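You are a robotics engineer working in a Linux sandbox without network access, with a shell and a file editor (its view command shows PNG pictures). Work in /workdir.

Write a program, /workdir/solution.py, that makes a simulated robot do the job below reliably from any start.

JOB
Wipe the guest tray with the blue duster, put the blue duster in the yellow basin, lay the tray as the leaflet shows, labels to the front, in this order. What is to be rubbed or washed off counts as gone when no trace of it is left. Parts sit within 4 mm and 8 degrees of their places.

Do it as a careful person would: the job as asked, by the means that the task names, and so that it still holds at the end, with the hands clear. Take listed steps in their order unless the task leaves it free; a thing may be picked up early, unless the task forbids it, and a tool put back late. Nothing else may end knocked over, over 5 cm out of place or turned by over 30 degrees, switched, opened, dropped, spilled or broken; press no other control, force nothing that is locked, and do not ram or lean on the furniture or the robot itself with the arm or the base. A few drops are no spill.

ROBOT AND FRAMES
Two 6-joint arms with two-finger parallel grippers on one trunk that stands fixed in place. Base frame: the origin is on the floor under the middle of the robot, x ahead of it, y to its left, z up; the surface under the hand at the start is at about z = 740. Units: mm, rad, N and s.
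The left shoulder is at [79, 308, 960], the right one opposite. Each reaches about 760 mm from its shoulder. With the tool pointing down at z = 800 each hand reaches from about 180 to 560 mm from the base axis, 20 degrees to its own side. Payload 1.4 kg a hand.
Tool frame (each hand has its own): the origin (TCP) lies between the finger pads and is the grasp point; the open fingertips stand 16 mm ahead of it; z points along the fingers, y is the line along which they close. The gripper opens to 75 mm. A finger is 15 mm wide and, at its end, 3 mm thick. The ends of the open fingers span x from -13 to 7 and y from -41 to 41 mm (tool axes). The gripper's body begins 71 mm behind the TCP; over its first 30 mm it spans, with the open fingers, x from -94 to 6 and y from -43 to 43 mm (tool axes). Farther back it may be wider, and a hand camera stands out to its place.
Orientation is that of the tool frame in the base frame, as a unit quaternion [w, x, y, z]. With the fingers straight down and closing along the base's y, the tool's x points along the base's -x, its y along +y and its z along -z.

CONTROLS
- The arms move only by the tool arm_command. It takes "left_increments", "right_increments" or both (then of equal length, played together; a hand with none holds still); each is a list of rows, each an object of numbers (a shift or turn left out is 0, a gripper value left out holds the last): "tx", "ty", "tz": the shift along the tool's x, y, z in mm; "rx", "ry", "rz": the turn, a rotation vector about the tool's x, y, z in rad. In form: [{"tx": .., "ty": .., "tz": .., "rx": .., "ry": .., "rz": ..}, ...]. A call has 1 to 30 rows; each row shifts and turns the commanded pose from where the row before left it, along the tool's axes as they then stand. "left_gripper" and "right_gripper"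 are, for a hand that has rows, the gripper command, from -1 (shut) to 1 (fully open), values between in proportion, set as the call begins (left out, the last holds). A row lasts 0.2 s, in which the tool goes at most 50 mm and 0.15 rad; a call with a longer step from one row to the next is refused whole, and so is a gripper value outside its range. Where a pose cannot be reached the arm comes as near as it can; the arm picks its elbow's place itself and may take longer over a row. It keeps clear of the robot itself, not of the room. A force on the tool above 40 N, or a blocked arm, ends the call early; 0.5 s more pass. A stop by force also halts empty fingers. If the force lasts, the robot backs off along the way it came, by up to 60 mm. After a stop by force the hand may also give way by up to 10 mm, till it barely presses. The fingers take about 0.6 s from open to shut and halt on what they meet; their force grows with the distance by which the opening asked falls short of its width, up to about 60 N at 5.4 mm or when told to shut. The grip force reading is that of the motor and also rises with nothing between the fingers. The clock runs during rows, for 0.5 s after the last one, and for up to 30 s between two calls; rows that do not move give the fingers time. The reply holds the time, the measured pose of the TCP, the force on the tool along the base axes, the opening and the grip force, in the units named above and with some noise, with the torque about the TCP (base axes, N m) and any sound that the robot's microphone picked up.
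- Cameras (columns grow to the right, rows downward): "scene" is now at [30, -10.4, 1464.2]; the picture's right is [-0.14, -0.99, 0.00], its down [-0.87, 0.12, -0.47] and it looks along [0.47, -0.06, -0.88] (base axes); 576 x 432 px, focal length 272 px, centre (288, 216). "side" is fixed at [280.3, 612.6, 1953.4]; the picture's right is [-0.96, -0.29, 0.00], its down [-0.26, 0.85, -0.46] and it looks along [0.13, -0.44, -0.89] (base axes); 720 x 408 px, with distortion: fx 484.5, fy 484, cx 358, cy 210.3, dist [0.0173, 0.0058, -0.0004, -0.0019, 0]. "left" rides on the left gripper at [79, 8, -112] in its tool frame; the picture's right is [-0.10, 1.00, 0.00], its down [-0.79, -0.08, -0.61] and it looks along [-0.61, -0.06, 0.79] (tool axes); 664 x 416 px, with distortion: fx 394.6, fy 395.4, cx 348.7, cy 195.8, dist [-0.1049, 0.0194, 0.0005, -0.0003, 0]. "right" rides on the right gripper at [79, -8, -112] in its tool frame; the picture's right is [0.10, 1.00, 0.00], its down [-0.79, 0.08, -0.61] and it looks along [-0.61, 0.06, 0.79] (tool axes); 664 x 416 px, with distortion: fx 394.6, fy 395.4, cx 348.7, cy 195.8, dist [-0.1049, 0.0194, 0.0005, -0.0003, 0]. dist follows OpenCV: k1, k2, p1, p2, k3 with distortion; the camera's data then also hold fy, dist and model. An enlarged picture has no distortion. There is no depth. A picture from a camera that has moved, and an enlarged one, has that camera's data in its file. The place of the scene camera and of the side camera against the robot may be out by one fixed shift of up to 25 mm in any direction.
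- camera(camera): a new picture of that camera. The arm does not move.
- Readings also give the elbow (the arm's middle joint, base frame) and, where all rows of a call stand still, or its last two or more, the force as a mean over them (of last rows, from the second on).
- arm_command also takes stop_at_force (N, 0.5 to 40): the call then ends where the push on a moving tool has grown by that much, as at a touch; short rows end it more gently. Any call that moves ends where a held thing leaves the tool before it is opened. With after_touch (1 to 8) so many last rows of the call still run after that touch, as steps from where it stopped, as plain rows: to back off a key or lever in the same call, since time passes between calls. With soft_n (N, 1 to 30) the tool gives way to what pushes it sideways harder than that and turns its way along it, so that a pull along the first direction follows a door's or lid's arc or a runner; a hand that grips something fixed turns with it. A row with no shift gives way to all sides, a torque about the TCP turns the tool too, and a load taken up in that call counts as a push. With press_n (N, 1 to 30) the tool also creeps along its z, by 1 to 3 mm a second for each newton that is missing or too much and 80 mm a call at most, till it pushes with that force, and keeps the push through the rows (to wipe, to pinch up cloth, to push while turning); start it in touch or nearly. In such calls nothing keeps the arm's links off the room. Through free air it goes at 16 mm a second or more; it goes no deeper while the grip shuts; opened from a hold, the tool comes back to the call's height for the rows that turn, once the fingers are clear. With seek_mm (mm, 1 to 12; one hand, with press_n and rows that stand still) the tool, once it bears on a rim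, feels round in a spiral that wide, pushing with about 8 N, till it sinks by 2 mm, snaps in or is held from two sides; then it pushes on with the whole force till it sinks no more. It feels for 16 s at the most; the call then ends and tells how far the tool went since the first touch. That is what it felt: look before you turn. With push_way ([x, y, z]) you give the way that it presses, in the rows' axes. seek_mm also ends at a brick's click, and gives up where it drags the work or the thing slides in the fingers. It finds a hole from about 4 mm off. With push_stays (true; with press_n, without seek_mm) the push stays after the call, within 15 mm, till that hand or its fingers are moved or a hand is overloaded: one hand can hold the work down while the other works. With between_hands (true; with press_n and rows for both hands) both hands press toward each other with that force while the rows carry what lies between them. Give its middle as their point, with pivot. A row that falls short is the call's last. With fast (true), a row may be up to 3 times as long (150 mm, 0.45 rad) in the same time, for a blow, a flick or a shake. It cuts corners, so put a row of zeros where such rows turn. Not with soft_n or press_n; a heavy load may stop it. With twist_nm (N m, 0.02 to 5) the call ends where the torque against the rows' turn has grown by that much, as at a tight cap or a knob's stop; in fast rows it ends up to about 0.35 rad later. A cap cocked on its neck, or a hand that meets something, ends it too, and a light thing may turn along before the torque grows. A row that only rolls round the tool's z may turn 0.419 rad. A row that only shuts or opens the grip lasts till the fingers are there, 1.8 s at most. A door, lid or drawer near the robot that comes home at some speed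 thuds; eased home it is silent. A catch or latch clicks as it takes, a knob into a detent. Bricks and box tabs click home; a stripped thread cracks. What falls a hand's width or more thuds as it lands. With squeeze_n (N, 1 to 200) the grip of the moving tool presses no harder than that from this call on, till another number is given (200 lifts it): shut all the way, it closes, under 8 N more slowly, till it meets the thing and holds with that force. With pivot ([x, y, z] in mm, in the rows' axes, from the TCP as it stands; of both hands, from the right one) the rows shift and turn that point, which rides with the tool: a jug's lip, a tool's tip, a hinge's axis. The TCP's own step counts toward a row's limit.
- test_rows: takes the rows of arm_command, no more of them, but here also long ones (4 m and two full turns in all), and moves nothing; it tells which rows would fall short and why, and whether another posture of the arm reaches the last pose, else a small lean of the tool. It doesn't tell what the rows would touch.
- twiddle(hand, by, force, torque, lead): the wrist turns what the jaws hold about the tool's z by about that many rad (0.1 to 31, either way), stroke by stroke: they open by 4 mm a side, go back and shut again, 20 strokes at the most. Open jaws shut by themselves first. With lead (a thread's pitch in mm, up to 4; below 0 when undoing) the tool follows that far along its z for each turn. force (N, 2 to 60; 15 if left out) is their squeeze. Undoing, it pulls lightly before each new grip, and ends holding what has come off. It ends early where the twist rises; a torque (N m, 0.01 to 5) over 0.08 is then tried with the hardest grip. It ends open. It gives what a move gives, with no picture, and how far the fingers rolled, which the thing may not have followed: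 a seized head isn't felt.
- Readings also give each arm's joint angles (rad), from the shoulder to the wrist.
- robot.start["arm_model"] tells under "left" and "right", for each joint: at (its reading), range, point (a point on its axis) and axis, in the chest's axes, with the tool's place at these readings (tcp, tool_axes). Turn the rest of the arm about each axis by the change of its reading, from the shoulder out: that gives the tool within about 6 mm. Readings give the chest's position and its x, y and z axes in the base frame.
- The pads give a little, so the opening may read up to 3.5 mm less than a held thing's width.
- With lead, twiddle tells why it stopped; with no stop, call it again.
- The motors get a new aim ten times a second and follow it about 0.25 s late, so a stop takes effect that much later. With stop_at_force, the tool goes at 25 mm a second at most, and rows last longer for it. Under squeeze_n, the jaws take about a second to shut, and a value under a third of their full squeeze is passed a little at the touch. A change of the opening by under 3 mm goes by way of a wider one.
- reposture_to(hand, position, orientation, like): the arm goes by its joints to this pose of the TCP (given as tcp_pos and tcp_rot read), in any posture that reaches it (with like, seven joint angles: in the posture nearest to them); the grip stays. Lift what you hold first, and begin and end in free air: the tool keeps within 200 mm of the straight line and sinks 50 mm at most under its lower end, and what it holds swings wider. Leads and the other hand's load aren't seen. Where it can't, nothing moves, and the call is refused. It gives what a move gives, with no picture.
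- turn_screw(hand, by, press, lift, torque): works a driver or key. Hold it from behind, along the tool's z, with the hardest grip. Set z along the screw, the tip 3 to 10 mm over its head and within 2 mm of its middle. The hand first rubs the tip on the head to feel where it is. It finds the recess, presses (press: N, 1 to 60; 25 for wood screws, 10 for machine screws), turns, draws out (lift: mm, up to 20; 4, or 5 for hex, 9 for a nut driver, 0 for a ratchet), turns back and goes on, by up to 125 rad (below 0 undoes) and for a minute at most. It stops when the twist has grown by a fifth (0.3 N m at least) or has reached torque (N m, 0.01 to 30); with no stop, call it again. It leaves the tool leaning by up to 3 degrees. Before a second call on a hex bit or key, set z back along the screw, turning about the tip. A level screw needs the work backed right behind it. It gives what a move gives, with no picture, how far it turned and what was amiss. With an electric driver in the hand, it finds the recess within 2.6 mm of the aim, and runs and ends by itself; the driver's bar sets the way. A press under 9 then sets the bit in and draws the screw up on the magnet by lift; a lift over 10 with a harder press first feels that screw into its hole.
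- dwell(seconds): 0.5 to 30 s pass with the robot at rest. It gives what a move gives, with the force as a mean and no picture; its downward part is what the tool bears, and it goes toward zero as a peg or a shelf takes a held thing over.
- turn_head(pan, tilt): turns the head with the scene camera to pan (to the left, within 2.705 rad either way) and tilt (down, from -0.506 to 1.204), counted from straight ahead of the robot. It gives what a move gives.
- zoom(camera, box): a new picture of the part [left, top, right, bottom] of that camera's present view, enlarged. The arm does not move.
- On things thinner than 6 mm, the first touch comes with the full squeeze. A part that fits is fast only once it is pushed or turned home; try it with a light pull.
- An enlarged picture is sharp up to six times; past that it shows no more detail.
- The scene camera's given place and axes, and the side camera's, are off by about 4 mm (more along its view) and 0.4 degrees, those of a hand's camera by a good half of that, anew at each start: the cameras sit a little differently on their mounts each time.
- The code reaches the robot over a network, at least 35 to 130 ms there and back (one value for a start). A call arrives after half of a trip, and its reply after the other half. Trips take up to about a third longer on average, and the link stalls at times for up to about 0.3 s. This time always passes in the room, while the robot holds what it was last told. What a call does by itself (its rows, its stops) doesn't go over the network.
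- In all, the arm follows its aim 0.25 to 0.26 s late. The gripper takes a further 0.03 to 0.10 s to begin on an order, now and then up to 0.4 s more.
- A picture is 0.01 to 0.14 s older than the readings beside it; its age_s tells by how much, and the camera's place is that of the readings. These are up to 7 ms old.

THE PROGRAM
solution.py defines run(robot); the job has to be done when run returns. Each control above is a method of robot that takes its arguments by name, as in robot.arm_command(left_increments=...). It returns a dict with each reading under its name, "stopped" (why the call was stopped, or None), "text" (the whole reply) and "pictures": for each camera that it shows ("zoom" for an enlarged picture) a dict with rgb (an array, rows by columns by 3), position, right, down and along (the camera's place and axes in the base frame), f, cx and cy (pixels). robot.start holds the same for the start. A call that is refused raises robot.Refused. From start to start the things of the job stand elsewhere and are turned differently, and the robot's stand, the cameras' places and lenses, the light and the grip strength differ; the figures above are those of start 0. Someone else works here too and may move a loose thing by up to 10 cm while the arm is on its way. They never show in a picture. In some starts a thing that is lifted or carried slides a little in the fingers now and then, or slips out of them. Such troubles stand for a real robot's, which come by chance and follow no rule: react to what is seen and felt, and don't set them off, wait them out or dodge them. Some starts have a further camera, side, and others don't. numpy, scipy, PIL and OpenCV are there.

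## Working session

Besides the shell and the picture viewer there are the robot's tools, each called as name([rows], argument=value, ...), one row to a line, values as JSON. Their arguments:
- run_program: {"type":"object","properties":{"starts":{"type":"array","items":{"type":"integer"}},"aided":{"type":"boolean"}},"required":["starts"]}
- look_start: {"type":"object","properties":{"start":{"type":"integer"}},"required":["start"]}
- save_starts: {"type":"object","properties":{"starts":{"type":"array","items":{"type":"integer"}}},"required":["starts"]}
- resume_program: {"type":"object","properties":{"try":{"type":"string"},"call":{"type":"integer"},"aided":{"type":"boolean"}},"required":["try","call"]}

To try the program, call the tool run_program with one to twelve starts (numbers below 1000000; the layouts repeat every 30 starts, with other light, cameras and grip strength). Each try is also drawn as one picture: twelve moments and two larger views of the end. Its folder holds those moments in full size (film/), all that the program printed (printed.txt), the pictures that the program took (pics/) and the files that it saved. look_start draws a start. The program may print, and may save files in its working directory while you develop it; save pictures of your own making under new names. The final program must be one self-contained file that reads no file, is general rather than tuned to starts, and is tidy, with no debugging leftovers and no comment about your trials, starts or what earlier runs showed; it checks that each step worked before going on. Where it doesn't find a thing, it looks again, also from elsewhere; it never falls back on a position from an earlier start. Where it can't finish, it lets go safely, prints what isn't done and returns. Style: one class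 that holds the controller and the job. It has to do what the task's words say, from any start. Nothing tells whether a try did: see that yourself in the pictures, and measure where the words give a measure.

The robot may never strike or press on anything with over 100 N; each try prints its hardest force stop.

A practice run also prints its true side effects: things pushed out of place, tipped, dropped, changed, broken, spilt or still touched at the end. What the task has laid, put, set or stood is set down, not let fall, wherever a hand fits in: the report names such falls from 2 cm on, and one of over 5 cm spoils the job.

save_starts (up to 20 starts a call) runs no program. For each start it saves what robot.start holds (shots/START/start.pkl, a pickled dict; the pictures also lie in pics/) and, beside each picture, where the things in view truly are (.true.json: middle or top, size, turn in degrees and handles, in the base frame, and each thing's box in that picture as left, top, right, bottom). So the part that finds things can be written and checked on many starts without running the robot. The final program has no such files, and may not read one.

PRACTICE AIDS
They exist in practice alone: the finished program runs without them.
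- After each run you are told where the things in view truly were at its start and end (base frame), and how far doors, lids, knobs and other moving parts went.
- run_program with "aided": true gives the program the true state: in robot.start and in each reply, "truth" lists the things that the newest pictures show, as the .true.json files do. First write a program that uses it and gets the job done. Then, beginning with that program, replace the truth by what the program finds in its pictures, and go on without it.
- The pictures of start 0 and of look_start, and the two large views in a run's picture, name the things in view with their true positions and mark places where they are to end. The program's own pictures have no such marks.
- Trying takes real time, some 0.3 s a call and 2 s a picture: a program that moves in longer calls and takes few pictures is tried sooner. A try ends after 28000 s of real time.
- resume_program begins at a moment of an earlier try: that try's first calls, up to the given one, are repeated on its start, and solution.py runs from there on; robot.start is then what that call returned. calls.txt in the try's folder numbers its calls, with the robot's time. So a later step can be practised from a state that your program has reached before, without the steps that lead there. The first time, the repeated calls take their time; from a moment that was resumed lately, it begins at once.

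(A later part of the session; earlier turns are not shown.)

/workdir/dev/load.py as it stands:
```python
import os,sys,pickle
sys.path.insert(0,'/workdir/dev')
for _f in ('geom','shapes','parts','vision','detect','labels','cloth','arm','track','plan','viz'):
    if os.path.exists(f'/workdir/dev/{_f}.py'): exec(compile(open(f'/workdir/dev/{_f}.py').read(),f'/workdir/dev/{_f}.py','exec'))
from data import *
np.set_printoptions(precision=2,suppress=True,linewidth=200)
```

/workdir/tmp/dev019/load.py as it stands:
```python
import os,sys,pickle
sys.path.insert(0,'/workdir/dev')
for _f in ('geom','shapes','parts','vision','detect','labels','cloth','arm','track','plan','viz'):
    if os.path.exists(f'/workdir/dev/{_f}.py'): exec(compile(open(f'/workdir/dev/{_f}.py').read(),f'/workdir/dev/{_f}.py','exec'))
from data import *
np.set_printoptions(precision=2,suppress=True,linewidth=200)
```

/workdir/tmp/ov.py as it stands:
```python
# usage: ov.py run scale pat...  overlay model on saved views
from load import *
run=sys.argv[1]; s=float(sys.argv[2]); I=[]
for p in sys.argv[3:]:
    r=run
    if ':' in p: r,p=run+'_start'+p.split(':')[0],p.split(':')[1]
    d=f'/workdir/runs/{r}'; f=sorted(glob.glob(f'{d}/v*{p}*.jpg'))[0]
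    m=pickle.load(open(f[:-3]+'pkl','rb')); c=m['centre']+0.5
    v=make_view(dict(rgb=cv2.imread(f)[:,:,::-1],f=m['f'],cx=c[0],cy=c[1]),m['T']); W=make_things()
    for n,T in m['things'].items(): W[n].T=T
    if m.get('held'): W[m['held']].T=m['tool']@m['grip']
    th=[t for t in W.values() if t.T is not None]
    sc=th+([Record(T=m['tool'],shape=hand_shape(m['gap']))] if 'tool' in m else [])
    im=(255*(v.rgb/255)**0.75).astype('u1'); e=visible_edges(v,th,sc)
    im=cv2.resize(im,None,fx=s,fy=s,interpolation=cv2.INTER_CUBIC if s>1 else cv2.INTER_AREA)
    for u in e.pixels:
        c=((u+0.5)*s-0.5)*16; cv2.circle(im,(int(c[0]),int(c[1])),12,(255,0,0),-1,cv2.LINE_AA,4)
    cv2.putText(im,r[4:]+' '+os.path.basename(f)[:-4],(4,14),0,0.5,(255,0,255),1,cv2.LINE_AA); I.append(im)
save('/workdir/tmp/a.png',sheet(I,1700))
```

```bash
cd /workdir; sed -n 647,800p runs/020_start16/trace.txt | cut -c1-230
```

```text
lay( conditioner )
visit( conditioner )
  #508 905.9 arm left_in=27 tcp [418. 618. 881.] lag [ -8.  26. -14.   4.  -6.  -8.] F [-0.1, 0.4, 0.4] gap 41.6 
  look v108_left_conditioner <sup 0.79 n106 [ 0.5 -0.1  1.6] [ 0. -3. -0.]>  conditioner:0.98[ 0.3 -0.7] 
   label conditioner [97.  2.]
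 visit -> True
take( conditioner <lay left cost 0.0 w35 op59/55 tilt0 to [375. 163. 749.]> )
  #510 907.9 arm left_in=5 tcp [397. 638. 889.] lag [  2.  33. -48.  26.  12.  14.] F [-3.1, -1.5, -0.3] gap 41.6 
  look v109_left_conditioner <sup 0.76 n107 [-0.3 -0.2  0.1] [-2.  1.  0.]>  conditioner:0.96[-0.3  0.5] 
   label conditioner [96.  2.]
  #512 909.6 arm left_gr=0.57 left_in=5 tcp [387. 640. 863.] lag [ -1.  30. -14.  -1.   9.  10.] F [1.3, 0.0, -0.2] gap 59.5 
  look v110_left_conditioner <sup 0.81 n104 [-0.2  0.2  0.4] [0. 0. 0.]>  conditioner:1.01[-0.1  0.2] 
   label conditioner [96.  1.]
  #514 911.5 arm left_in=5 tcp [387. 642. 811.] lag [ -1.  29. -11.   2.   0.   8.] F [1.3, 1.0, 0.7] gap 59.5 
 settle -> 0
  #515 914.3 arm squeeze=20.0 left_gr=-1.0 left_in=2 tcp [386. 641. 807.] lag [ -2.  23. -18.   7.   0.   8.] F [0.2, 0.3, 1.4] gap 34.5 
 take -> True
put( <lay left cost 0.0 w34 op34/54 tilt0 to [375. 163. 749.]> )
  #516 921.0 arm left_in=30 tcp [418. 236. 932.] lag [-305.  -18.  383. -352.   10.  413.] F [1.5, -0.4, 0.0] gap 34.5 
  #517 923.8 arm left_in=11 tcp [374. 153. 849.] lag [-1.  6.  9. -5.  3.  3.] F [-0.1, 0.4, 0.3] gap 34.5 
  look v111_left_conditioner <sup 0.76 n582 [ 0.4  0.4 -0.5] [0. 0. 1.]>  bottle stand:0.84[-2.4 -3.6] 
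 fit_grip -> [<sup 0.85 n72 [ 0.  -0.1  0.3] [ 1.  2. -0.]> <sup 0.86 n72 [-0.  -0.1  0.5] [0. 2. 0.]>]
enter( left <lay left cost 0.0 w34 op34/54 tilt0 to [375. 163. 749.]>  )
  #519 925.8 arm left_in=5 tcp [375. 150. 832.] lag [ -5.   8. -12.  17. -12.  -7.] F [-2.7, 2.3, -0.7] gap 34.5 
  look v112_left_conditioner <sup 0.76 n548 [-1.3 -0.   0.4] [-1.  3. -1.]>  bottle stand:0.71[-0.7  1.1] 
 fit_grip -> [<sup 0.77 n73 [ 0.3 -0.2  0.4] [1. 3. 0.]> <sup 0.78 n73 [ 0.3 -0.1  0.5] [-0.  2.  0.]>]
  #521 927.3 arm left_in=2 tcp [374. 152. 834.] lag [ -4. -23.  -4.  11. -14.  -9.] F [0.2, -0.8, -1.7] gap 34.5 
  #522 928.3 arm left_in=2 tcp [373. 149. 835.] lag [ -6.   1.  -9.   7. -13.  -9.] F [-1.7, 0.4, -1.1] gap 34.5 
  #523 929.1 arm left_in=1 tcp [372. 150. 836.] lag [-3. -0. -9. 13. -5. 11.] F [-1.0, 0.9, 0.0] gap 34.5 
 settle -> 3
  #524 933.9 arm left_in=21 tcp [372. 156. 820.] lag [  8.  -6.  12. -20.  19.  13.] F [0.6, -1.2, 2.3] gap 34.5 
 enter -> True
 insert -> True
  #525 934.9 arm left_in=2 tcp [372. 156. 819.] lag [  9.  25.  10. -18.  17.  14.] F [0.0, -1.3, 6.4] gap 34.5 
  look v113_left_conditioner <sup 0.75 n577 [ 1.  -0.1 -0.4] [-2. -1.  2.]>  bottle stand:0.73[ 3.6 -1.1] 
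 fit_grip -> [<sup 0.80 n56 [-0.  -0.5  0.6] [-3.  3. -0.]> <sup 0.80 n56 [-0.  -0.7  0.8] [-12.   3.  -0.]>]
  #527 936.4 arm left_in=3 tcp [372. 156. 819.] lag [10. 25.  5. -7.  6. -8.] F [-1.6, 1.0, 3.4] gap 34.5 
  #528 937.4 arm left_in=2 tcp [373. 156. 819.] lag [ 9. 29.  4. -8.  0. -4.] F [-0.6, 0.4, 5.3] gap 34.5 
  #529 938.5 arm left_in=2 tcp [373. 156. 819.] lag [ 8. 37. -1. -3. -3. -1.] F [-0.7, -1.6, 6.7] gap 34.5 
 settle -> 3
  look v114_left_conditioner <sup 0.74 n628 [ 0.1 -0.2 -0.2] [-1. -0. -0.]>  bottle stand:0.73[0.4 0. ] 
 fit_grip -> [<sup 0.73 n57 [-0.1 -0.3  0.6] [-1.  8.  0.]> <sup 0.76 n56 [-0.1 -0.6  0.7] [-12.   8.   0.]>]
  #531 939.7 arm left_in=2 tcp [374. 156. 819.] lag [12. 38. -0. -5. 15.  3.] F [-1.3, -0.7, 6.7] gap 34.5 
  #532 940.9 arm left_in=2 tcp [374. 155. 819.] lag [  3.  34.  10. -12.   0.  -1.] F [-0.1, 0.2, 5.9] gap 34.5 
  #533 942.3 arm left_in=4 tcp [372. 156. 820.] lag [  3.   6.  15. -16.  -0.  12.] F [1.2, -2.5, 4.9] gap 34.5 
 settle -> 3
  look v115_left_conditioner <sup 0.74 n632 [ 0.1  0.1 -0.2] [ 0. -0.  2.]>  bottle stand:0.63[ 0.6 -0.2] 
 fit_grip -> [<sup 0.73 n57 [ 0.3 -0.1  0.6] [ 4. -0.  0.]> <sup 0.74 n57 [-0.2  0.1  0.8] [ 4. 12.  1.]>]
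  #535 943.6 arm left_in=2 tcp [372. 156. 819.] lag [ 3. 46.  6. -9. -1. -5.] F [-2.2, -0.3, 7.9] gap 34.5 
  #536 944.6 arm left_in=2 tcp [373. 156. 819.] lag [11. 41. 10. -2. 17. 14.] F [-1.6, -0.9, 9.4] gap 34.5 
  #537 945.6 arm left_in=2 tcp [374. 156. 818.] lag [  5.  42.  16. -22.   6.  -3.] F [-1.7, -0.8, 8.8] gap 34.5 
 settle -> 3
  look v116_left_conditioner <sup 0.74 n643 [-0.4  0.1 -0.6] [-1.  2. -1.]>  bottle stand:0.74[-0.6  0.1] 
 fit_grip -> [<sup 0.77 n55 [ 0.2 -0.5  0.7] [2. 3. 0.]> <sup 0.77 n55 [ 0.2 -0.4  1. ] [-1.  2.  0.]>]
  #539 947.0 arm left_in=2 tcp [374. 156. 818.] lag [ 4. 45. 11. -7. 12. 15.] F [-1.2, 0.0, 7.0] gap 34.5 
  #540 948.4 arm left_in=4 tcp [373. 157. 819.] lag [  5.  11.  27. -31.   6.  14.] F [0.5, -2.3, 6.4] gap 34.5 
  #541 949.4 arm left_in=2 tcp [374. 156. 818.] lag [  4.  47.  16. -12.   2.   6.] F [0.3, -1.1, 9.1] gap 34.5 
 settle -> 3
  look v117_left_conditioner <sup 0.74 n646 [ 0.   0.4 -0.4] [ 0. -0.  2.]>  bottle stand:0.75[ 0.1 -0.1] 
 fit_grip -> [<sup 0.77 n56 [ 0.3 -0.5  0.7] [4. 4. 0.]> <sup 0.78 n56 [ 0.2 -0.4  0.9] [2. 4. 0.]>]
  #543 950.7 arm left_in=2 tcp [375. 156. 818.] lag [  4.  45.  16. -28.   2.  15.] F [0.0, 0.5, 8.7] gap 34.5 
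  #544 951.9 arm left_in=2 tcp [375. 156. 818.] lag [  4.  51.   9. -22.   2.   9.] F [-1.7, -1.1, 8.7] gap 34.5 
  #545 952.9 arm left_in=2 tcp [376. 155. 818.] lag [  4.  54.   9. -23.   2.   6.] F [-2.0, -0.5, 10.5] gap 34.5 
 settle -> 3
 line_up -> False
 put -> False
put( <lay left cost 0.0 w34 op34/54 tilt2 to [375. 159. 749.]> )
  #546 955.8 arm left_in=11 tcp [371. 157. 838.] lag [-5. 17. -7.  4.  7. -0.] F [0.1, -0.1, -0.1] gap 34.5 
  look v118_left_conditioner <sup 0.77 n679 [-0.5 -1.9  0.3] [-0. -2. -4.]>  bottle stand:0.89[-1.8 -1.3] 
 fit_grip -> [<sup 0.80 n75 [0.5 0.6 0.5] [15.  9. -0.]> <sup 0.81 n75 [0.4 0.7 0.8] [15.  9. -0.]>]
enter( left <lay left cost 0.0 w34 op34/54 tilt2 to [375. 159. 749.]>  )
  #548 957.8 arm left_in=5 tcp [373. 151. 822.] lag [ -8.  11. -21.  20. -12.  -7.] F [-1.5, 0.8, -0.5] gap 34.5 
   fit bottle stand <sup 0.46 n60 [-5.2  2.7  0. ] [  0.  -0. -68.]>
  look v119_left_conditioner <sup 0.73 n537 [-0.7  1.3  0.5] [2. 2. 1.]>  bottle stand:0.43[0. 0.] 
 fit_grip -> [<sup 0.75 n58 [ 0.4 -0.9  0.6] [ 6.  5. -0.]> <sup 0.75 n58 [ 0.4 -0.8  0.7] [ 6.  5. -0.]>]
  #550 959.4 arm left_in=3 tcp [373. 152. 825.] lag [ -2. -24.  -7.  18. -12.   3.] F [0.1, -0.2, -1.5] gap 34.5 
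  #551 960.4 arm left_in=2 tcp [373. 152. 828.] lag [  1. -17. -10.  16. -13.   4.] F [1.9, -0.8, -2.0] gap 34.5 
  #552 961.4 arm left_in=2 tcp [373. 153. 828.] lag [  1. -21.  -8.  17. -12.   5.] F [1.0, 0.6, -1.5] gap 34.5 
 settle -> 3
  #553 966.3 arm left_in=21 tcp [369. 157. 819.] lag [  8.   4.  19. -47.  17.  18.] F [0.7, -1.2, 5.6] gap 34.5 
 enter -> True
 insert -> True
  #554 967.3 arm left_in=2 tcp [369. 157. 818.] lag [ 10.  35.  17. -45.  17.  15.] F [-0.2, -1.0, 8.0] gap 34.5 
  look v120_left_conditioner <sup 0.76 n610 [ 1.  -0.2 -0.3] [-2. -3. -0.]>  bottle stand:0.85[-3.3 -0.7] 
 fit_grip -> [<sup 0.78 n56 [ 0.  -0.9  1. ] [ 6. 13.  0.]> <sup 0.77 n56 [-0.1 -0.1  1.5] [19. 14.  0.]>]
  #556 968.5 arm left_in=2 tcp [370. 158. 818.] lag [ 11.  42.   3. -29.   0.  28.] F [-2.8, 0.1, 7.9] gap 34.5 
  #557 969.5 arm left_in=2 tcp [370. 158. 818.] lag [ 12.  49.  -4. -25.  -2.  29.] F [-2.9, -1.5, 8.5] gap 34.5 
  #558 970.5 arm left_in=2 tcp [370. 157. 818.] lag [ 13.  52.  -4. -28.  -1.  32.] F [-2.2, -0.5, 8.4] gap 34.5 
 settle -> 3
  look v121_left_conditioner <sup 0.75 n579 [ 0.4  0.2 -0.6] [-0. -2.  1.]>  bottle stand:0.74[-0.3  0.1] 
 fit_grip -> [<sup 0.75 n54 [ 0.2 -0.8  1.1] [ 9.  8. -0.]> <sup 0.76 n56 [-0.1 -0.5  1.5] [11. 15.  0.]>]
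  #560 971.9 arm left_in=2 tcp [371. 157. 818.] lag [ 13.  50.   4. -39.  -3.  28.] F [-2.3, -2.3, 10.9] gap 34.5 
  #561 973.3 arm left_in=4 tcp [370. 158. 819.] lag [ 13.  18.  17. -44.  -4.  27.] F [-0.2, -3.0, 9.4] gap 34.5 
  #562 974.3 arm left_in=2 tcp [370. 157. 818.] lag [ 14.  53.  11. -42.  -4.  26.] F [-1.8, -0.7, 10.6] gap 34.5 
 settle -> 3
  look v122_left_conditioner <sup 0.77 n613 [ 0.7  0.5 -0.4] [ 1. -3. -0.]>  bottle stand:0.92[ 0.2 -0.1] 
 fit_grip -> [<sup 0.75 n55 [ 0.4 -1.1  1.2] [21.  9.  0.]> <sup 0.78 n56 [ 0.  -0.4  1.5] [36. 17.  0.]>]
  #564 975.5 arm left_in=2 tcp [372. 158. 818.] lag [ 14.  55.  10. -46.   2.  26.] F [-2.6, -1.1, 12.2] gap 34.5 
  #565 976.6 arm left_in=2 tcp [373. 158. 818.] lag [  8.  53.  17. -55. -21.  18.] F [-1.4, -1.5, 12.2] gap 34.5 
  #566 978.1 arm left_in=4 tcp [372. 158. 818.] lag [  8.  17.  31. -60. -21.  18.] F [-0.7, -3.7, 11.0] gap 34.5 
 settle -> 3
  look v123_left_conditioner <sup 0.77 n603 [-0.1  0.3 -0.6] [-0.  0.  1.]>  bottle stand:0.93[0.2 0. ] 
 fit_grip -> [<sup 0.73 n55 [ 0.5 -1.4  1.3] [26. 15.  0.]> <sup 0.79 n57 [ 0.2 -0.4  1.6] [51. 22. -0.]>]
  #568 979.3 arm left_in=2 tcp [372. 158. 818.] lag [  9.  61.  10. -47. -24.  18.] F [-3.7, -1.0, 12.4] gap 34.5 
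  #569 980.4 arm left_in=2 tcp [373. 158. 818.] lag [ 18.  60.  12. -42.  -9.  26.] F [-3.0, -1.8, 11.9] gap 34.5 
  #570 981.4 arm left_in=2 tcp [373. 158. 818.] lag [ 18.  62.  10. -40. -10.  26.] F [-2.6, -3.1, 13.3] gap 34.5 
 settle -> 3
  look v124_left_conditioner <sup 0.77 n575 [ 0.3  0.5 -0.2] [ 1. -1.  1.]>  bottle stand:0.78[0.1 0.3] 
 fit_grip -> [<sup 0.74 n54 [ 0.4 -1.6  1.2] [28. 17. -0.]> <sup 0.79 n56 [ 0.1 -0.6  1.4] [57. 25. -1.]>]
  #572 982.6 arm left_in=2 tcp [373. 157. 818.] lag [ 11.  63.  13. -59. -11.   6.] F [-3.1, -0.8, 13.8] gap 34.5 
  #573 984.1 arm left_in=4 tcp [372. 158. 818.] lag [ 10.  31.  24. -59. -10.   9.] F [-0.7, -2.7, 10.7] gap 34.5 
  #574 985.1 arm left_in=2 tcp [373. 157. 817.] lag [ 11.  61.  19. -51.  -9.  27.] F [-1.9, -2.2, 13.4] gap 34.5 
 settle -> 3
 line_up -> False
 put -> False
put( <lay left cost 0.0 w34 op34/54 tilt2 to [371. 158. 749.]> )
  #575 986.1 arm left_in=2 tcp [372. 156. 818.] lag [ -1.  30.  31. -69. -19.   8.] F [-0.4, -1.8, 12.1] gap 34.5 
  look v125_left_conditioner <sup 0.77 n607 [ 0.7  0.8 -0.1] [-1. -0.  3.]>  bottle stand:0.92[ 0.6 -0.2] 
 fit_grip -> [<sup 0.56 n54 [ 0.4 -2.4  1.8] [24. 15.  0.]> <sup 0.79 n56 [ 0.  -0.7  1.7] [92. 34. -1.]>]
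  #577 987.8 arm left_in=4 tcp [373. 158. 817.] lag [ 16.  32.  28. -57.  -9.  25.] F [-0.3, -2.3, 10.3] gap 34.5 
  #578 988.8 arm left_in=2 tcp [374. 158. 816.] lag [ 11.  67.  22. -55. -31.  20.] F [-3.8, -2.5, 14.8] gap 34.5 
  #579 989.8 arm left_in=2 tcp [374. 158. 816.] lag [ 11.  72.  15. -46. -34.  12.] F [-3.9, -1.1, 15.7] gap 34.5 
 settle -> 3
  look v126_left_conditioner <sup 0.77 n612 [-0.2 -0.1 -0.8] [ 0.  0. -2.]>  bottle stand:0.94[ 0.4 -0.5] 
 fit_grip -> [<sup 0.62 n57 [ 0.3 -0.9  0.4] [17. 15.  2.]> <sup 0.75 n59 [0.  0.6 0.5] [70. 28. -2.]>]
  #581 991.6 arm left_in=5 tcp [373. 158. 816.] lag [ 18.  36.  30. -56.  -7.  29.] F [-1.2, -2.1, 13.2] gap 34.5 
  #582 992.6 arm left_in=2 tcp [373. 158. 815.] lag [ 13.  78.  16. -47. -32.  19.] F [-4.7, -1.2, 16.7] gap 34.5 
  #583 993.7 arm left_in=2 tcp [374. 157. 815.] lag [ 12.  79.  19. -50. -32.  10.] F [-4.4, -1.1, 17.4] gap 34.5 
 settle -> 3
  look v127_left_conditioner <sup 0.75 n604 [ 0.2  0.6 -0.7] [ 2. -1. -0.]>  bottle stand:0.78[ 1.3 -0.4] 
 fit_grip -> [<sup 0.52 n57 [ 0.4 -0.9  0.6] [17.  2. -2.]> <sup 0.72 n59 [-0.2  0.1  0.4] [77. 31. -2.]>]
 inspect -> False
 line_up -> False
 put -> False
put( <set aside left cost 3.1 w34 op34/54 tilt10 to [220. 510. 740.]> )
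  #585 1000.8 arm left_in=30 tcp [275. 469. 913.] lag [ 251.  139.  347. -461.  -82. -340.] F [-0.9, 0.2, -0.9] gap 34.5 
  #586 1003.6 arm left_in=11 tcp [212. 508. 806.] lag [-3. 17.  0. -9. -9. -2.] F [-0.4, -0.3, -0.2] gap 34.5 
  look v128_left_conditioner <sup 0.00 n0 [0. 0. 0.] [0. 0. 0.]> UNPLACED 
 fit_grip -> [<sup 0.77 n76 [ 0.1 -0.8  0.1] [-9. -4. -0.]> <sup 0.77 n76 [ 0.2 -1.   0.2] [-8. -3. -0.]>]
  #588 1005.1 arm left_in=4 tcp [213. 506. 799.] lag [-14.  62.  22. -82.  16. -15.] F [-2.0, -1.4, 19.5] gap 34.3 
  #589 1006.7 arm left_gr=0.45 left_in=2 tcp [211. 506. 801.] lag [-15.  65.  25. -96.  20. -19.] F [0.1, -0.1, 0.7] gap 54.0 
  #590 1008.5 arm left_in=6 tcp [210. 508. 850.] lag [ -2. -12. -18.  20.  -6.   2.] F [0.2, 0.0, -0.8] gap 54.0 
   fit conditioner <sup 0.67 n107 [-15.5  -2.2   0. ] [-0. -0.  0.]>
  look v129_left_conditioner <sup 0.07 n103 [0.1 0.3 0.3] [ 1. -1.  0.]> UNPLACED conditioner:0.84[-15.5  -2.2] 
   label conditioner [93.  2.]
 put -> True
 NOT LAID conditioner [-350.7 -169.6   -9. ] due [-165.9  346.1] 177.2
lay( conditioner )
take( conditioner <lay left cost 0.0 w35 op59/55 tilt0 to [373. 157. 749.]> )
  #592 1011.9 arm left_in=12 tcp [207. 498. 871.] lag [  4.  15. -18.  12.  12.  15.] F [-0.1, -1.1, 0.0] gap 54.0 
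  look v130_left_conditioner <sup 0.85 n210 [ 0.4 -0.5  0.8] [-2.  1. -2.]>  conditioner:1.07[-0.2 -0.3] 
   label conditioner [93.  2.]
  #594 1013.9 arm left_gr=0.57 left_in=6 tcp [200. 505. 846.] lag [-5. 19. -3. -7.  7.  6.] F [-0.8, -0.1, 0.3] gap 59.1 
  look v131_left_conditioner <sup 0.84 n190 [0.5 0.8 0.7] [ 2. -0.  1.]>  conditioner:1.07[-0.1 -0.1] 
```

```bash
cd /workdir; ./py ../tmp/et.py 020 16 bottle_stand conditioner | head -70
```

```text
v002_scene.pkl bottle s E[-393 -137.4 12 -5.2] bottle s T[-393 -140 12 -5 0] conditio E[-561.3 19.6 47.5 89.6] conditio T[-562 16 47 6 0]
v039_left_bottle bottle s E[-383.1 -155.3 12 -8.6] bottle s T[-336 -164 12 -8 0]
v042_left_bottle bottle s E[-53.4 1.2 38.1 0.1] bottle s T[-99 0 37 0 1]
v043_left_bottle bottle s E[-59.3 2.2 26.5 -0 ] bottle s T[-105 1 29 0 3]
v044_left_bottle bottle s E[-59.7 2.3 23.2 -0.2] bottle s T[-105 2 27 0 5]
v045_left_bottle bottle s E[-59.9 2.9 16 0.2]
v048_left_soap_d bottle s E[-55.7 4.7 16 -1.9]
v061_right_front bottle s E[-59.5 5.6 16 -2.6]
v068_left_bottle bottle s E[-56.8 3.3 16 -0.4]
v070_left_bottle bottle s E[-56.7 2.8 16 0.7]
v080_left_vanity bottle s E[-56.2 0.8 16 2.2]
v084_left_vanity bottle s E[-55.4 0.5 16 3.2]
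v100_left_dental bottle s E[-54.8 1.1 16 2.1]
v106_right_front bottle s E[-59.4 5.7 16 -2.6]
v111_left_condit bottle s E[-55.8 3.3 16 -1.8] conditio E[-77 6.9 95.7 81.4] conditio T[-77 7 96 -3 1]
v112_left_condit conditio E[-74.2 8.2 77.8 82.3] conditio T[-74 8 77 -3 10]
v113_left_condit bottle s E[-55.9 6.2 16 1 ] bottle s T[-101 5 25 2 6] conditio E[-77.9 4.3 65.7 82.1] conditio T[-78 4 66 -2 1]
v114_left_condit conditio T[-77 5 66 1 1]
v116_left_condit conditio E[-77.9 7.2 65.7 86.1] conditio T[-78 7 66 2 1]
v118_left_condit bottle s E[-54.4 4.9 16 0.6] bottle s T[-104 4 26 1 6] conditio E[-81.2 4.7 84.1 85.5] conditio T[-81 4 84 2 2]
v119_left_condit bottle s T[-105 0 26 -1 6] conditio E[-74.8 6 67.9 84.9] conditio T[-75 5 68 0 11]
v120_left_condit bottle s E[-53.7 1.6 16 -0.6] bottle s T[-103 1 25 0 6] conditio E[-78.9 1.5 65.5 84.6] conditio T[-79 1 66 1 2]
v122_left_condit conditio E[-78.6 3 65.4 83 ] conditio T[-79 2 65 -1 3]
v124_left_condit conditio E[-78.2 5.1 65.6 82.8] conditio T[-79 4 65 -2 4]
v127_left_condit bottle s E[-52.8 4.2 16 -0.6] bottle s T[-104 3 25 0 6] conditio T[-78 5 65 -2 6]
v128_left_condit bottle s T[-110 -1 26 -1 6] conditio E[-431 -156.7 53.6 89.2] conditio T[-431 -160 52 4 3]
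v129_left_condit conditio E[-428.2 -161.6 47.5 89.6] conditio T[-427 -164 47 3 0]
v132_left_condit bottle s E[-51.8 8.5 16 -0 ] conditio E[-73.6 4.2 86 86.2] conditio T[-74 4 86 0 1]
v133_left_condit conditio E[-69.4 8 82.6 86.2] conditio T[-70 8 83 -1 10]
v134_left_condit bottle s T[-91 4 25 -1 5] conditio E[-81.6 13.4 69.8 83.7] conditio T[-82 13 69 13 35]
v135_left_condit bottle s E[-43.1 2.5 16 -1.6] conditio E[-75.7 10.2 88.3 86.7] conditio T[-76 10 88 6 1]
v136_left_condit conditio E[-76 14.5 85.7 84.2] conditio T[-77 14 85 4 7]
v137_left_condit bottle s E[-45.2 1 16 -3.2] bottle s T[-93 3 25 -2 5] conditio E[-67.9 2.5 65.4 84.3] conditio T[-69 2 65 3 2]
v138_left_condit bottle s E[-58.5 6 16 -3.2] bottle s T[-106 8 26 -2 6] conditio E[-80.9 6.7 66.3 82.2] conditio T[-82 7 66 1 2]
v140_left_condit conditio E[-81.1 8.6 66 83.4] conditio T[-82 9 65 3 3]
v142_left_condit bottle s T[-111 4 26 -5 6] conditio E[-80.6 1.1 81.4 84.6] conditio T[-82 1 81 4 3]
v143_left_condit bottle s E[-59.6 8.9 16 -4.2] bottle s T[-103 3 26 -5 6] conditio E[-84.1 7.1 75.1 83.7] conditio T[-85 7 75 5 13]
v144_left_condit bottle s E[-60.2 6.9 16 -4.9] bottle s T[-108 10 26 -4 6] conditio E[-83.1 9.6 65.7 81.1] conditio T[-84 9 66 1 1]
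v146_left_condit conditio E[-82.6 7.6 66.1 81 ] conditio T[-84 8 66 1 3]
v149_left_condit bottle s T[-110 1 26 -9 6] conditio E[-423 -140.8 57.9 -88.3] conditio T[-422 -143 56 12 4]
v150_left_condit conditio E[-415.3 -136.1 47.5 89.6] conditio T[-415 -138 47 13 0]
v153_left_condit conditio E[-71.8 1.6 88.5 81 ] conditio T[-73 1 88 6 5]
v154_left_condit conditio E[-76.1 -0.6 80.9 81 ] conditio T[-77 -1 81 7 13]
v155_left_condit bottle s T[-93 2 25 -6 5] conditio E[-87.8 16.4 60.7 79.5] conditio T[-83 13 68 12 33]
v156_left_condit bottle s E[-46.6 -5.3 16 -7.5] conditio E[-68.8 -0.2 91 79.9] conditio T[-70 0 91 7 15]
v157_left_condit bottle s E[-45.1 -5.1 16 -8.2] conditio E[-67.1 -7.4 87 78.3] conditio T[-68 -7 87 4 2]
v158_left_condit bottle s E[-44.9 -7.5 16 -8.2] bottle s T[-92 0 25 -8 5] conditio E[-67.6 -0 79.1 77.1] conditio T[-69 0 79 4 11]
v159_left_condit bottle s E[-45.9 -6 16 -8.5] bottle s T[-94 0 25 -7 5] conditio E[-68.9 -2.4 65.1 77 ] conditio T[-70 -2 65 3 2]
v160_left_condit bottle s T[-104 9 25 -6 6] conditio E[-79 6.7 66 76.9] conditio T[-80 7 66 2 1]
v162_left_condit conditio E[-78.8 8.6 65.6 77.7] conditio T[-80 9 66 3 2]
v164_left_condit bottle s T[-106 4 26 -10 6] conditio E[-427.7 -141.8 62.8 -43.1] conditio T[-427 -144 63 63 4]
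v165_left_condit conditio E[-427.5 -137 47.5 -45.4] conditio T[-426 -138 47 63 0]
v168_left_condit conditio E[-58.6 -9.2 89.7 76.8] conditio T[-60 -9 90 5 3]
v169_left_condit conditio E[-63.9 -9.4 82.3 76.8] conditio T[-65 -9 82 5 12]
v170_left_condit bottle s E[-46.3 -6.9 16 -9.6] bottle s T[-104 3 26 -10 6] conditio E[-61.7 -4.9 81.1 76.1] conditio T[-63 -5 81 2 6]
v171_left_condit conditio E[-63.5 -7.1 88.5 75.3] conditio T[-65 -7 89 1 2]
v172_left_condit conditio E[-67.3 -1 81.9 74.3] conditio T[-69 -1 82 1 11]
v173_left_condit bottle s E[-49.5 -9.8 16 -11.6] bottle s T[-99 -1 25 -12 6] conditio E[-71.4 -7.6 75.1 75 ] conditio T[-70 -11 80 1 23]
v174_left_condit bottle s E[-51 -12.1 16 -11.9] conditio E[-73.5 -1.3 76.8 73.9] conditio T[-66 -8 82 0 16]
v175_left_condit conditio E[-439.1 -155.9 74.2 -46.8] conditio T[-439 -158 74 61 14]
v176_left_condit conditio E[-427.7 -151.7 68 14.6] conditio T[-428 -153 69 -60 0]
v177_left_condit conditio E[-427.2 -148.5 47.5 14.5] conditio T[-427 -149 47 -60 0]
v180_left_bottle bottle s E[-49.7 -12 16 -10.7]
v181_left_bottle bottle s E[-62.6 1.9 41.5 -1.3] bottle s T[-108 2 46 -1 6]
v182_left_bottle bottle s E[-57.8 3.5 20.6 0.3] bottle s T[-102 3 26 1 6]
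v184_left_bottle bottle s E[-58 2.7 29 -0.3] bottle s T[-103 2 31 0 2]
v186_left_bottle bottle s E[-58.9 3.3 16 -0 ] bottle s T[-104 3 25 0 6]
v188_left_bottle bottle s E[-56.9 4.2 16 -0.7]
v189_left_condit conditio E[-427.1 -147.1 47.5 14.5]
v191_left_condit conditio E[-77.9 3.5 93.3 76.9] conditio T[-78 3 94 3 1]Exception ignored on flushing sys.stdout:
BrokenPipeError: [Errno 32] Broken pipe
```

```bash
cd /workdir; grep -n "look v03[89]\|look v04[0-5]" -B1 runs/020_start16/trace.txt | grep -v "#" | cut -c1-200;  grep -n "look v02[789]\|look v03[0-4]" -B1 runs/020_start6/trace.txt | grep -v "#"| cut -c1-200; ./py ../tmp/et.py 020 0 bottle_stand shampoo 2>/dev/null | head -40
```

```text
193:  look v038_left_bottle_stand <sup 0.84 n593 [0.9 0.4 0.8] [ 2. -4. -1.]>  bottle stand:1.39[-0.4 -0.6] shower cap:1.14[-0.2  1.7] 
--
195-   fit bottle stand <sup 0.56 n165 [-17.2 -10.7   0. ] [  0.   0. -60.]>
196:  look v039_left_bottle_stand <sup 0.30 n279 [-0.1  0.4  0.6] [ 2. -2.  1.]> UNPLACED bottle stand:0.80[-17.2 -10.7] 
--
202:  look v040_left_bottle_stand <sup 0.75 n572 [ 0.2 -0.7 -0.3] [ 0. -1. -2.]>  bottle stand:0.95[-0.2 -0.8] 
204:  look v041_left_bottle_stand <sup 0.71 n291 [0.8 1.  1. ] [ 2. -2.  0.]>  bottle stand:0.92[-0.2  0.1] 
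--
212:  look v042_left_bottle_stand <sup 0.95 n175 [ 0.7 -0.7 -0.6] [1. 0. 0.]>  
--
215:  look v043_left_bottle_stand <sup 0.95 n156 [-0.1 -0.4 -0.3] [-1.  2.  1.]>  
--
220- settle -> 3
221:  look v044_left_bottle_stand <sup 0.95 n149 [-0.1 -0.3  0.1] [-1.  1.  1.]>  
--
230-   fit bottle stand <sup 0.37 n198 [-1.  -3.5  0. ] [ 0.  0. 29.]>
231:  look v045_left_bottle_stand <sup 0.62 n346 [-0.7 -0.1 -0. ] [1. 2. 1.]>  bottle stand:0.53[0. 0.] 
134:  look v027_left_bottle_stand <sup 0.86 n695 [-0.4 -0.6 -0.7] [3. 1. 1.]>  bottle stand:1.37[-0.4 -0.4] 
--
136-   fit bottle stand <sup 0.77 n180 [10.6 -6.  -0. ] [ 0. -0. 20.]>
137:  look v028_left_bottle_stand <sup 0.42 n326 [ 0.9 -0.   0. ] [ 1. -1.  4.]> UNPLACED bottle stand:1.10[10.6 -6. ] 
--
143:  look v029_left_bottle_stand <sup 0.79 n632 [-0.6  0.  -0.4] [2. 1. 0.]>  bottle stand:1.16[-0.5 -0.1] 
145:  look v030_left_bottle_stand <sup 0.84 n336 [ 1.3 -0.1  0.4] [ 2. -2.  4.]>  bottle stand:1.16[-0.1 -0.1] 
--
152:  look v031_left_bottle_stand <sup 0.88 n244 [ 0.1 -1.   0.1] [-2. -1. -2.]>  
--
155:  look v032_left_bottle_stand <sup 0.88 n190 [-0.6  0.1  0.1] [0. 3. 2.]>  
--
160- settle -> 3
161:  look v033_left_bottle_stand <sup 0.88 n206 [-0.7  0.4  0.3] [1. 3. 1.]>  
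--
169:  look v034_left_bottle_stand <sup 0.84 n401 [ 0.2 -0.8  1.4] [-2. -3.  1.]>  bottle stand:1.14[0. 0.] 
v002_scene.pkl bottle s E[154.6 -378.4 12 -88.5] bottle s T[157 -378 12 -88 0] shampoo E[131.2 -240.9 47.5 -0.7] shampoo T[133 -240 47 -55 0]
v034_left_bottle bottle s E[-38.5 -13 17.1 0.2] bottle s T[-38 -13 17 0 3]
v035_left_bottle bottle s E[-65.1 10.5 31.4 -0.4] bottle s T[-64 9 31 0 2]
v036_left_bottle bottle s E[-59.2 3.3 24 0 ] bottle s T[-57 1 22 0 1]
v037_left_bottle bottle s E[-60.5 4.7 16 0 ] bottle s T[-60 4 16 0 0]
v041_right_bottl bottle s E[-58.2 1.8 17.5 -0.1] bottle s T[-58 2 18 0 0]
v042_right_bottl bottle s E[-58.1 1.9 16 -0 ] bottle s T[-58 1 16 0 0]
v136_left_shower bottle s E[-55.3 2.3 16 -0.7] bottle s T[-55 2 16 0 0]
v138_left_shower bottle s E[-57.8 1.6 16 -0.8] bottle s T[-58 1 16 0 0]
v143_left_shampo shampoo E[-124.6 -2.1 101.4 53.3] shampoo T[-124 -3 102 -1 0]
v144_left_shampo shampoo E[-123.9 5.3 79.6 53.1] shampoo T[-123 4 80 -2 11]
v145_left_shampo bottle s E[-56.4 2.2 16 -0.9] bottle s T[-56 1 16 0 0] shampoo E[-124.1 2.9 70.9 52.6] shampoo T[-124 2 58 -2 0]
v146_left_shampo bottle s T[-50 -2 16 0 0] shampoo E[-121.9 -0.1 116 52.4] shampoo T[-118 -5 85 -2 1]
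v147_scene.pkl shampoo T[-122 -2 152 -2 2]
v148_left_shampo bottle s E[-49.7 -2.1 16 -0.2] shampoo E[-125.9 1.1 98.6 53.5] shampoo T[-122 0 75 -1 6]
v149_left_shampo shampoo E[-127.2 9 99.7 53.2] shampoo T[-122 4 75 -1 8]
v150_left_shampo bottle s E[-60.9 5.8 16 -1.4] bottle s T[-62 5 16 -1 0] shampoo E[-123.5 6 94.5 54.5] shampoo T[-124 4 71 0 16]
v151_left_shampo bottle s T[-72 10 16 -3 0] shampoo E[-159.4 12.8 99.9 52.4] shampoo T[-154 14 76 -2 5]
v152_left_shampo bottle s E[-57.2 9.4 16 -2.8] bottle s T[-57 10 16 -2 0] shampoo E[-122.2 12.2 85.2 52.6] shampoo T[-118 10 62 6 13]
v153_scene.pkl bottle s T[-28 0 16 -1 0] shampoo T[-93 -1 59 5 6]
v154_left_shampo bottle s E[-56.3 1.1 16 -1.1] shampoo E[110.7 -178 74.1 -0.9] shampoo T[113 -180 50 -47 15]
v155_left_shampo shampoo E[94.9 -159.6 47.5 -0.7] shampoo T[96 -159 47 -48 0]
v158_right_shamp shampoo E[-125.4 3.4 94.2 48.1] shampoo T[-125 3 94 1 0]
v159_scene.pkl shampoo T[-128 2 172 1 3]
v160_right_shamp shampoo E[-123.7 4.4 93.6 47.8] shampoo T[-124 3 93 1 0]
v161_right_shamp shampoo E[-125.2 6.9 79.6 47.5] shampoo T[-125 6 79 1 10]
v162_right_shamp shampoo E[-120.3 3.5 80 48.6] shampoo T[-120 3 80 1 10]
v163_scene.pkl shampoo T[-119 3 174 1 10]
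v164_right_shamp shampoo E[-125.1 3.2 98.9 47.8] shampoo T[-125 2 98 1 0]
v165_right_shamp shampoo E[-125.1 6.6 80.4 48 ] shampoo T[-125 5 81 1 11]
v166_right_shamp shampoo E[-122.1 2.1 80.6 48.7] shampoo T[-122 1 81 1 10]
v167_right_shamp shampoo E[-124.9 4.3 81.2 48.2] shampoo T[-125 3 81 1 6]
v168_right_shamp shampoo E[-122.2 2.7 82 48.4] shampoo T[-122 2 82 1 6]
v169_right_shamp shampoo E[121.3 440.2 70.7 -0.5] shampoo T[119 440 71 -48 0]
v170_right_shamp shampoo E[119.6 438.3 47.5 -0.7] shampoo T[117 438 47 -48 0]
v173_right_shamp shampoo E[-122.6 -0.1 102 46.1] shampoo T[-122 -1 102 -1 0]
v174_right_shamp shampoo E[-125.8 6.9 83.4 46 ] shampoo T[-126 6 84 0 10]
v175_right_shamp shampoo E[-120.1 3.4 81 46.7] shampoo T[-120 2 81 -1 10]
v176_right_shamp shampoo E[-124.1 4.7 80 46.3] shampoo T[-124 4 80 0 6]
v177_right_shamp shampoo E[-122 2.8 80.7 46.7] shampoo T[-122 2 81 0 6]
```

```bash
cd /workdir; sed -n 886,1000p runs/020_start0/trace.txt | cut -c1-200 | grep -v "^   label"; ./py ../tmp/ov.py 020 0.85 0:143 0:144 0:145 0:146 0:148 0:150
```

```text
lay( shampoo )
visit( shampoo )
  #581 1098.5 arm left_in=20 tcp [285. 250. 909.] lag [  6.  -2.  14. -17.   9.   5.] F [1.5, -0.2, 0.5] gap 54.3 
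  look v140_left_shampoo <sup 0.75 n1062 [ 0.6 -0.9  1.5] [-3. -4. -0.]>  shampoo:1.11[ 0.5 -0.3] 
 visit -> True
take( shampoo <lay left cost 3.7 w35 op59/55 tilt35 to [552. -58. 749.]> )
  #583 1100.7 arm left_in=6 tcp [283. 202. 879.] lag [  2.  13. -16. -10.  -6.  -6.] F [-1.2, 1.0, -0.4] gap 54.3 
  look v141_left_shampoo <sup 0.82 n462 [ 0.6 -0.4  0.6] [ 1. -1.  3.]>  shampoo:1.11[ 0.2 -0.1] 
  #585 1103.5 arm left_gr=0.57 left_in=10 tcp [294. 192. 854.] lag [  5.  25.   7. -27.   7.   1.] F [-0.8, 0.0, 0.7] gap 59.0 
  look v142_left_shampoo <sup 0.73 n1130 [ 0.2 -0.6 -0.2] [3. 1. 0.]>  shampoo:1.04[0.  0.4] 
  #587 1105.9 arm left_in=8 tcp [292. 192. 798.] lag [ -0.  25.   3. -22.  -4.  -5.] F [0.0, 0.2, 0.1] gap 59.0 
 settle -> 0
  #588 1108.7 arm squeeze=20.0 left_gr=-1.0 left_in=2 tcp [292. 192. 796.] lag [  1.  17.   2. -15.  -1.  -3.] F [0.7, -0.2, 0.9] gap 34.2 
 take -> True
put( <lay left cost 3.3 w34 op34/54 tilt35 to [553. -56. 749.]> )
  #589 1115.1 arm left_in=29 tcp [550. -46. 850.] lag [ -0.  37. -65.  12.  -5.  -7.] F [-0.6, 0.4, -0.9] gap 34.2 
  look v143_left_shampoo <sup 0.67 n463 [ 1.1 -2.   4.3] [-4. -6. -1.]>  bottle stand:1.31[ 0.1 -0.4] 
 fit_grip -> [<sup 0.68 n63 [-0.   0.1  1. ] [ 2.  4. -0.]> <sup 0.69 n63 [-0.1  0.1  1.1] [3. 8. 0.]>]
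enter( left <lay left cost 3.3 w34 op34/54 tilt35 to [553. -56. 749.]>  )
  #591 1118.0 arm left_in=10 tcp [547. -52. 824.] lag [  1. -12.  -4.  -9. -10.   4.] F [1.1, -1.6, 0.2] gap 34.2 
  look v144_left_shampoo <sup 0.66 n315 [-2.3  1.6 -1.9] [ 4.  8. -2.]>  bottle stand:1.26[-0.4 -0.4] 
 fit_grip -> [<sup 0.64 n54 [-0.3 -0.7  0. ] [-2.  2.  1.]> <sup 0.67 n57 [-3.8  0.7  0.5] [-25. -49.  -4.]>]
  #593 1119.2 arm left_in=2 tcp [546. -50. 823.] lag [  3. -14.  -9.   8.   1.  10.] F [1.1, -0.6, -1.2] gap 34.2 
  #594 1120.2 arm left_in=2 tcp [546. -49. 823.] lag [  4. -15.  -8.   9.   1.   9.] F [1.0, -0.8, -1.9] gap 34.2 
  #595 1121.1 arm left_in=2 tcp [545. -49. 823.] lag [  6. -14. -10.  -4.   1.   7.] F [3.3, -2.3, -0.4] gap 34.2 
 settle -> 3
  #596 1127.1 arm left_in=27 tcp [551. -47. 804.] lag [  9.  33. -45.  27.  11.  -2.] F [-1.4, 1.1, -0.7] gap 34.2 
 enter -> True
 insert -> True
  #597 1128.1 arm left_in=2 tcp [551. -48. 804.] lag [  6.  35. -49.  27.   2.   1.] F [-1.6, 0.4, -1.1] gap 34.2 
   fit conditioner <sup 0.31 n65 [4.6 1.5 0. ] [-0.  0. -0.]>
  look v145_left_shampoo <sup 0.61 n334 [-0.1  1.1 -0.2] [ 1.  2. -1.]>  bottle stand:1.29[-1.3 -0.4] conditioner:0.39[-1.3 -0.3] 
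 fit_grip -> [<sup 0.58 n43 [-0.3 -0.7  0.1] [1. 9. 1.]> <sup 0.70 n22 [-1.4 -0.1 13.5] [-1.  8.  1.]>]
 inspect -> False
 line_up -> False
 put -> False
put( <lay left cost 5.5 w34 op34/54 tilt35 to [551. -58. 749.]> )
  #599 1131.2 arm left_in=11 tcp [550. -45. 839.] lag [  3.  17. -23. -19.  -7.  -1.] F [-1.6, 1.7, -0.3] gap 34.2 
   fit conditioner <sup 0.42 n75 [-0.4 -3.1  0. ] [ 0. -0.  0.]>
   fit shower gel <sup 0.40 n47 [-3.3 -1.6  0. ] [ 0. -0. -0.]>
   fit back glass <sup 0.19 n88 [ 12. -27.   0.] [ 0.  0. -0.]>
  look v146_left_shampoo <sup 0.43 n461 [ 2.9 -1.5  3.6] [-6. -7.  7.]>  bottle stand:1.19[1.  0.1] conditioner:0.50[1.  0.1] shower gel:0.47[1.  0.1] back glass:0.17[0. 0.] DISTURBED
 fit_grip -> [<sup 0.49 n45 [0.  0.7 0.2] [ 4. -2. -2.]> <sup 0.67 n38 [ 0.3  0.4 13.7] [36. 76. -2.]>]
 inspect -> False
 put -> False
  #601 1133.4 arm left_in=6 tcp [550. -46. 901.] lag [  6.  12. -41.   8.   1.   1.] F [1.6, -0.8, 0.0] gap 34.2 
survey( )
  overview v147_scene
   fit bottle stand <sup 0.80 n201 [-7.4  3.6 -0. ] [-0. -0. 14.]>
   fit soap dish <sup 0.54 n95 [2.3 0.2 0. ] [-0.  0. 10.]>
   fit conditioner <sup 0.84 n46 [-1.3 -1.8 -0. ] [-0. -0.  0.]>
   fit body lotion <sup 0.00 n0 [0. 0. 0.] [0. 0. 0.]>
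   fit soap <sup 0.00 n0 [0. 0. 0.] [0. 0. 0.]>
put( <lay left cost 12.3 w34 op34/54 tilt36 to [545. -54. 749.]> )
  #614 1137.2 arm left_in=9 tcp [547. -47. 819.] lag [  2.  29.  -9.  -9. -11.  -7.] F [0.5, -0.6, 0.7] gap 34.2 
  look v148_left_shampoo <sup 0.67 n337 [-2.2  0.3 -2.5] [ 5.  6. -1.]>  bottle stand:0.97[-0.3  0.6] 
 fit_grip -> [<sup 0.32 n29 [-0.6 -0.4 -2.7] [-3. -3.  1.]> <sup 0.55 n35 [ 6.2 -2.4 -2.7] [-13. -38.  -0.]>]
enter( left <lay left cost 12.3 w34 op34/54 tilt36 to [545. -54. 749.]>  )
  #616 1140.1 arm left_in=10 tcp [548. -52. 821.] lag [  1.  63. -54.  64. -10.   6.] F [-0.7, 0.8, 2.6] gap 34.2 
  look v149_left_shampoo <sup 0.66 n360 [0.  0.2 0.5] [ 1. -1.  2.]>  bottle stand:1.00[ 0.1 -0. ] 
 fit_grip -> [<sup 0.12 n31 [ 0.3 -0.5  1.3] [ 2.  2. -0.]> <sup 0.38 n26 [-3.8  0.7  2.8] [20. 58.  9.]>]
  #618 1141.5 arm left_in=3 tcp [548. -50. 821.] lag [  3.  45. -26.  45.  -8.   0.] F [1.0, -1.8, 5.0] gap 34.2 
  #619 1142.7 arm left_in=3 tcp [548. -49. 821.] lag [  5.  36. -17.  38.   1.   0.] F [1.5, -2.0, 3.7] gap 34.2 
  #620 1143.9 arm left_in=3 tcp [547. -49. 820.] lag [ 6. 30. -6. 28.  0.  0.] F [2.0, -1.4, 3.4] gap 34.2 
 settle -> 3
  #621 1150.5 arm left_in=30 tcp [553. -52. 819.] lag [  40.  -63.  257. -221.  113.  -36.] F [-1.0, 0.0, 5.6] gap 34.2 
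  #622 1154.1 arm left_in=15 tcp [557. -50. 816.] lag [ 12.  40.   9.  24.  38. -12.] F [-1.6, 0.5, 6.0] gap 34.2 
 enter -> True
  #623 1155.0 arm left_in=2 tcp [561. -54. 817.] lag [ 9. 47. -5. -6. 11. -1.] F [-1.6, 1.3, 2.3] gap 34.2 
enter( left <lay left cost 12.3 w34 op34/54 tilt36 to [545. -54. 749.]>  )
  #624 1156.8 arm left_in=6 tcp [548. -52. 812.] lag [  0.   0.   5.  26. -13.  12.] F [3.6, -2.3, 0.8] gap 34.2 
   fit bottle stand <sup 0.71 n49 [11.2 -7.8  0. ] [ -0.  -0. -23.]>
   fit shower gel <sup 0.66 n68 [0.2 0.6 0. ] [ 0.  0. -0.]>
  look v150_left_shampoo <sup 0.52 n267 [-0.7  0.1 -0.2] [ 1. -0. -2.]>  bottle stand:1.01[11.2 -7.8] shower gel:0.82[11.4 -6.8] 
 fit_grip -> [<sup 0.27 n42 [ 0.1 -0.2 -0.1] [-1. -3. -0.]> <sup 0.33 n41 [ 1.8 -0.8 -0.3] [13. 32.  2.]>]
  #626 1158.1 arm left_in=2 tcp [551. -55. 810.] lag [  6.  43. -11.   3.  12.   8.] F [-1.8, 1.5, 2.7] gap 34.2 
  #627 1159.2 arm left_in=2 tcp [552. -55. 811.] lag [  5.  47. -12.  23.   4.   1.] F [-1.1, -0.4, 3.4] gap 34.2 
  #628 1160.2 arm left_in=2 tcp [552. -55. 810.] lag [  6.  49. -11.  25.   3.  -8.] F [-2.2, 1.2, 3.4] gap 34.2 
 settle -> 3
  #629 1166.4 arm left_in=28 tcp [568. -58. 816.] lag [ 12.  82.  -7.  48.  43. -17.] F [-2.7, 1.4, 8.5] gap 34.2 
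 enter -> True
  #630 1167.3 arm left_in=2 tcp [571. -60. 815.] lag [ 4. 46.  7. -5.  1.  1.] F [-3.9, 3.5, 12.5] gap 34.6 
enter( left <lay left cost 12.3 w34 op34/54 tilt36 to [545. -54. 749.]>  )
  #631 1169.7 arm left_in=9 tcp [579. -60. 819.] lag [ -4.  50. -44. 118.  -3.  -8.] F [1.4, -0.5, 10.3] gap 34.5 
   fit bottle stand <sup 0.26 n29 [-9.8 -0.8 -0. ] [-0.  0. -2.]>
   fit conditioner <sup 0.65 n75 [11.5 -4.7  0. ] [ 0.  0. -0.]>
  look v151_left_shampoo <sup 0.42 n309 [-3.3 -2.3 -1.9] [ 4.  5. -6.]>  bottle stand:0.52[0. 0.] conditioner:0.81[11.5 -4.7] 
 fit_grip -> [<sup 0.42 n50 [0.1 0.6 0.5] [ 6.  7. -2.]> <sup 0.51 n43 [0.8 0.5 0.4] [17. 37. -4.]>]
  #633 1171.6 arm left_in=5 tcp [545. -50. 802.] lag [  1.  31. -40.  24.  -5.   3.] F [0.7, 1.1, 8.4] gap 34.4 
  #634 1172.6 arm left_in=2 tcp [547. -51. 802.] lag [  5.  12. -13. -14. -17.  16.] F [-0.6, 1.6, 7.5] gap 34.4 
  #635 1173.6 arm left_in=2 tcp [546. -50. 802.] lag [  5.  25. -39.  11. -17.  15.] F [-0.8, 0.0, 6.9] gap 34.4 
 settle -> 3
  #636 1174.4 arm left_in=1 tcp [546. -50. 802.] lag [  3.  33. -36.  23.  -6.   3.] F [2.2, -0.1, 10.1] gap 34.4 
 enter -> True
  #637 1175.3 arm left_in=2 tcp [546. -49. 801.] lag [  2.  35. -40.  36.  -9.   1.] F [0.9, 0.9, 8.3] gap 34.4 
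enter( left <lay left cost 12.3 w34 op34/54 tilt36 to [545. -54. 749.]>  )
  #638 1177.1 arm left_in=6 tcp [540. -56. 803.] lag [ -9.   1.  19. -56. -70.  50.] F [1.8, 0.7, 9.2] gap 34.4 
   fit conditioner <sup 0.32 n18 [  4.4 -12.4   0. ] [0. 0. 0.]>
   fit shower gel <sup 0.42 n71 [-4.7 -1.1 -0. ] [ 0. -0.  0.]>
  look v152_left_shampoo <sup 0.48 n408 [ 0.   2.  -1.3] [ 8. -1.  4.]>  carton rack:0.35[0. 0.] bottle stand:1.25[-3.7 -3.6] conditioner:0.17[-3.9 -4.5] shower gel:0.21[-3.7 -3.1] DISTURBED
 fit_grip -> [<sup 0.27 n16 [ 0.2 -1.   0.7] [-3. -1.  1.]> <sup 0.57 n15 [ 1.  -0.9  4. ] [-23. -42.   1.]>]
 inspect -> False
 enter -> False
 insert -> False
 put -> False
  #640 1178.8 arm left_in=6 tcp [503. -35. 783.] lag [   3. -218.   77. -172.  -40.   15.] F [2.4, -1.6, -1.6] gap 34.4 
  #641 1179.6 rep hand=left tcp [516. -42. 799.] lag [ 1. 40.  2. 45.  2.  1.] F [1.5, -0.8, 4.7] gap 34.4 
survey( )
  overview v153_scene
   fit bottle stand <sup 0.39 n121 [-0.9  8.3 -0. ] [-0. -0. 29.]>
   fit soap dish <sup 0.00 n0 [0. 0. 0.] [0. 0. 0.]>
   fit dental kit <sup 0.74 n78 [-1.9  1.5 -0. ] [ -0.   0. -27.]>
```

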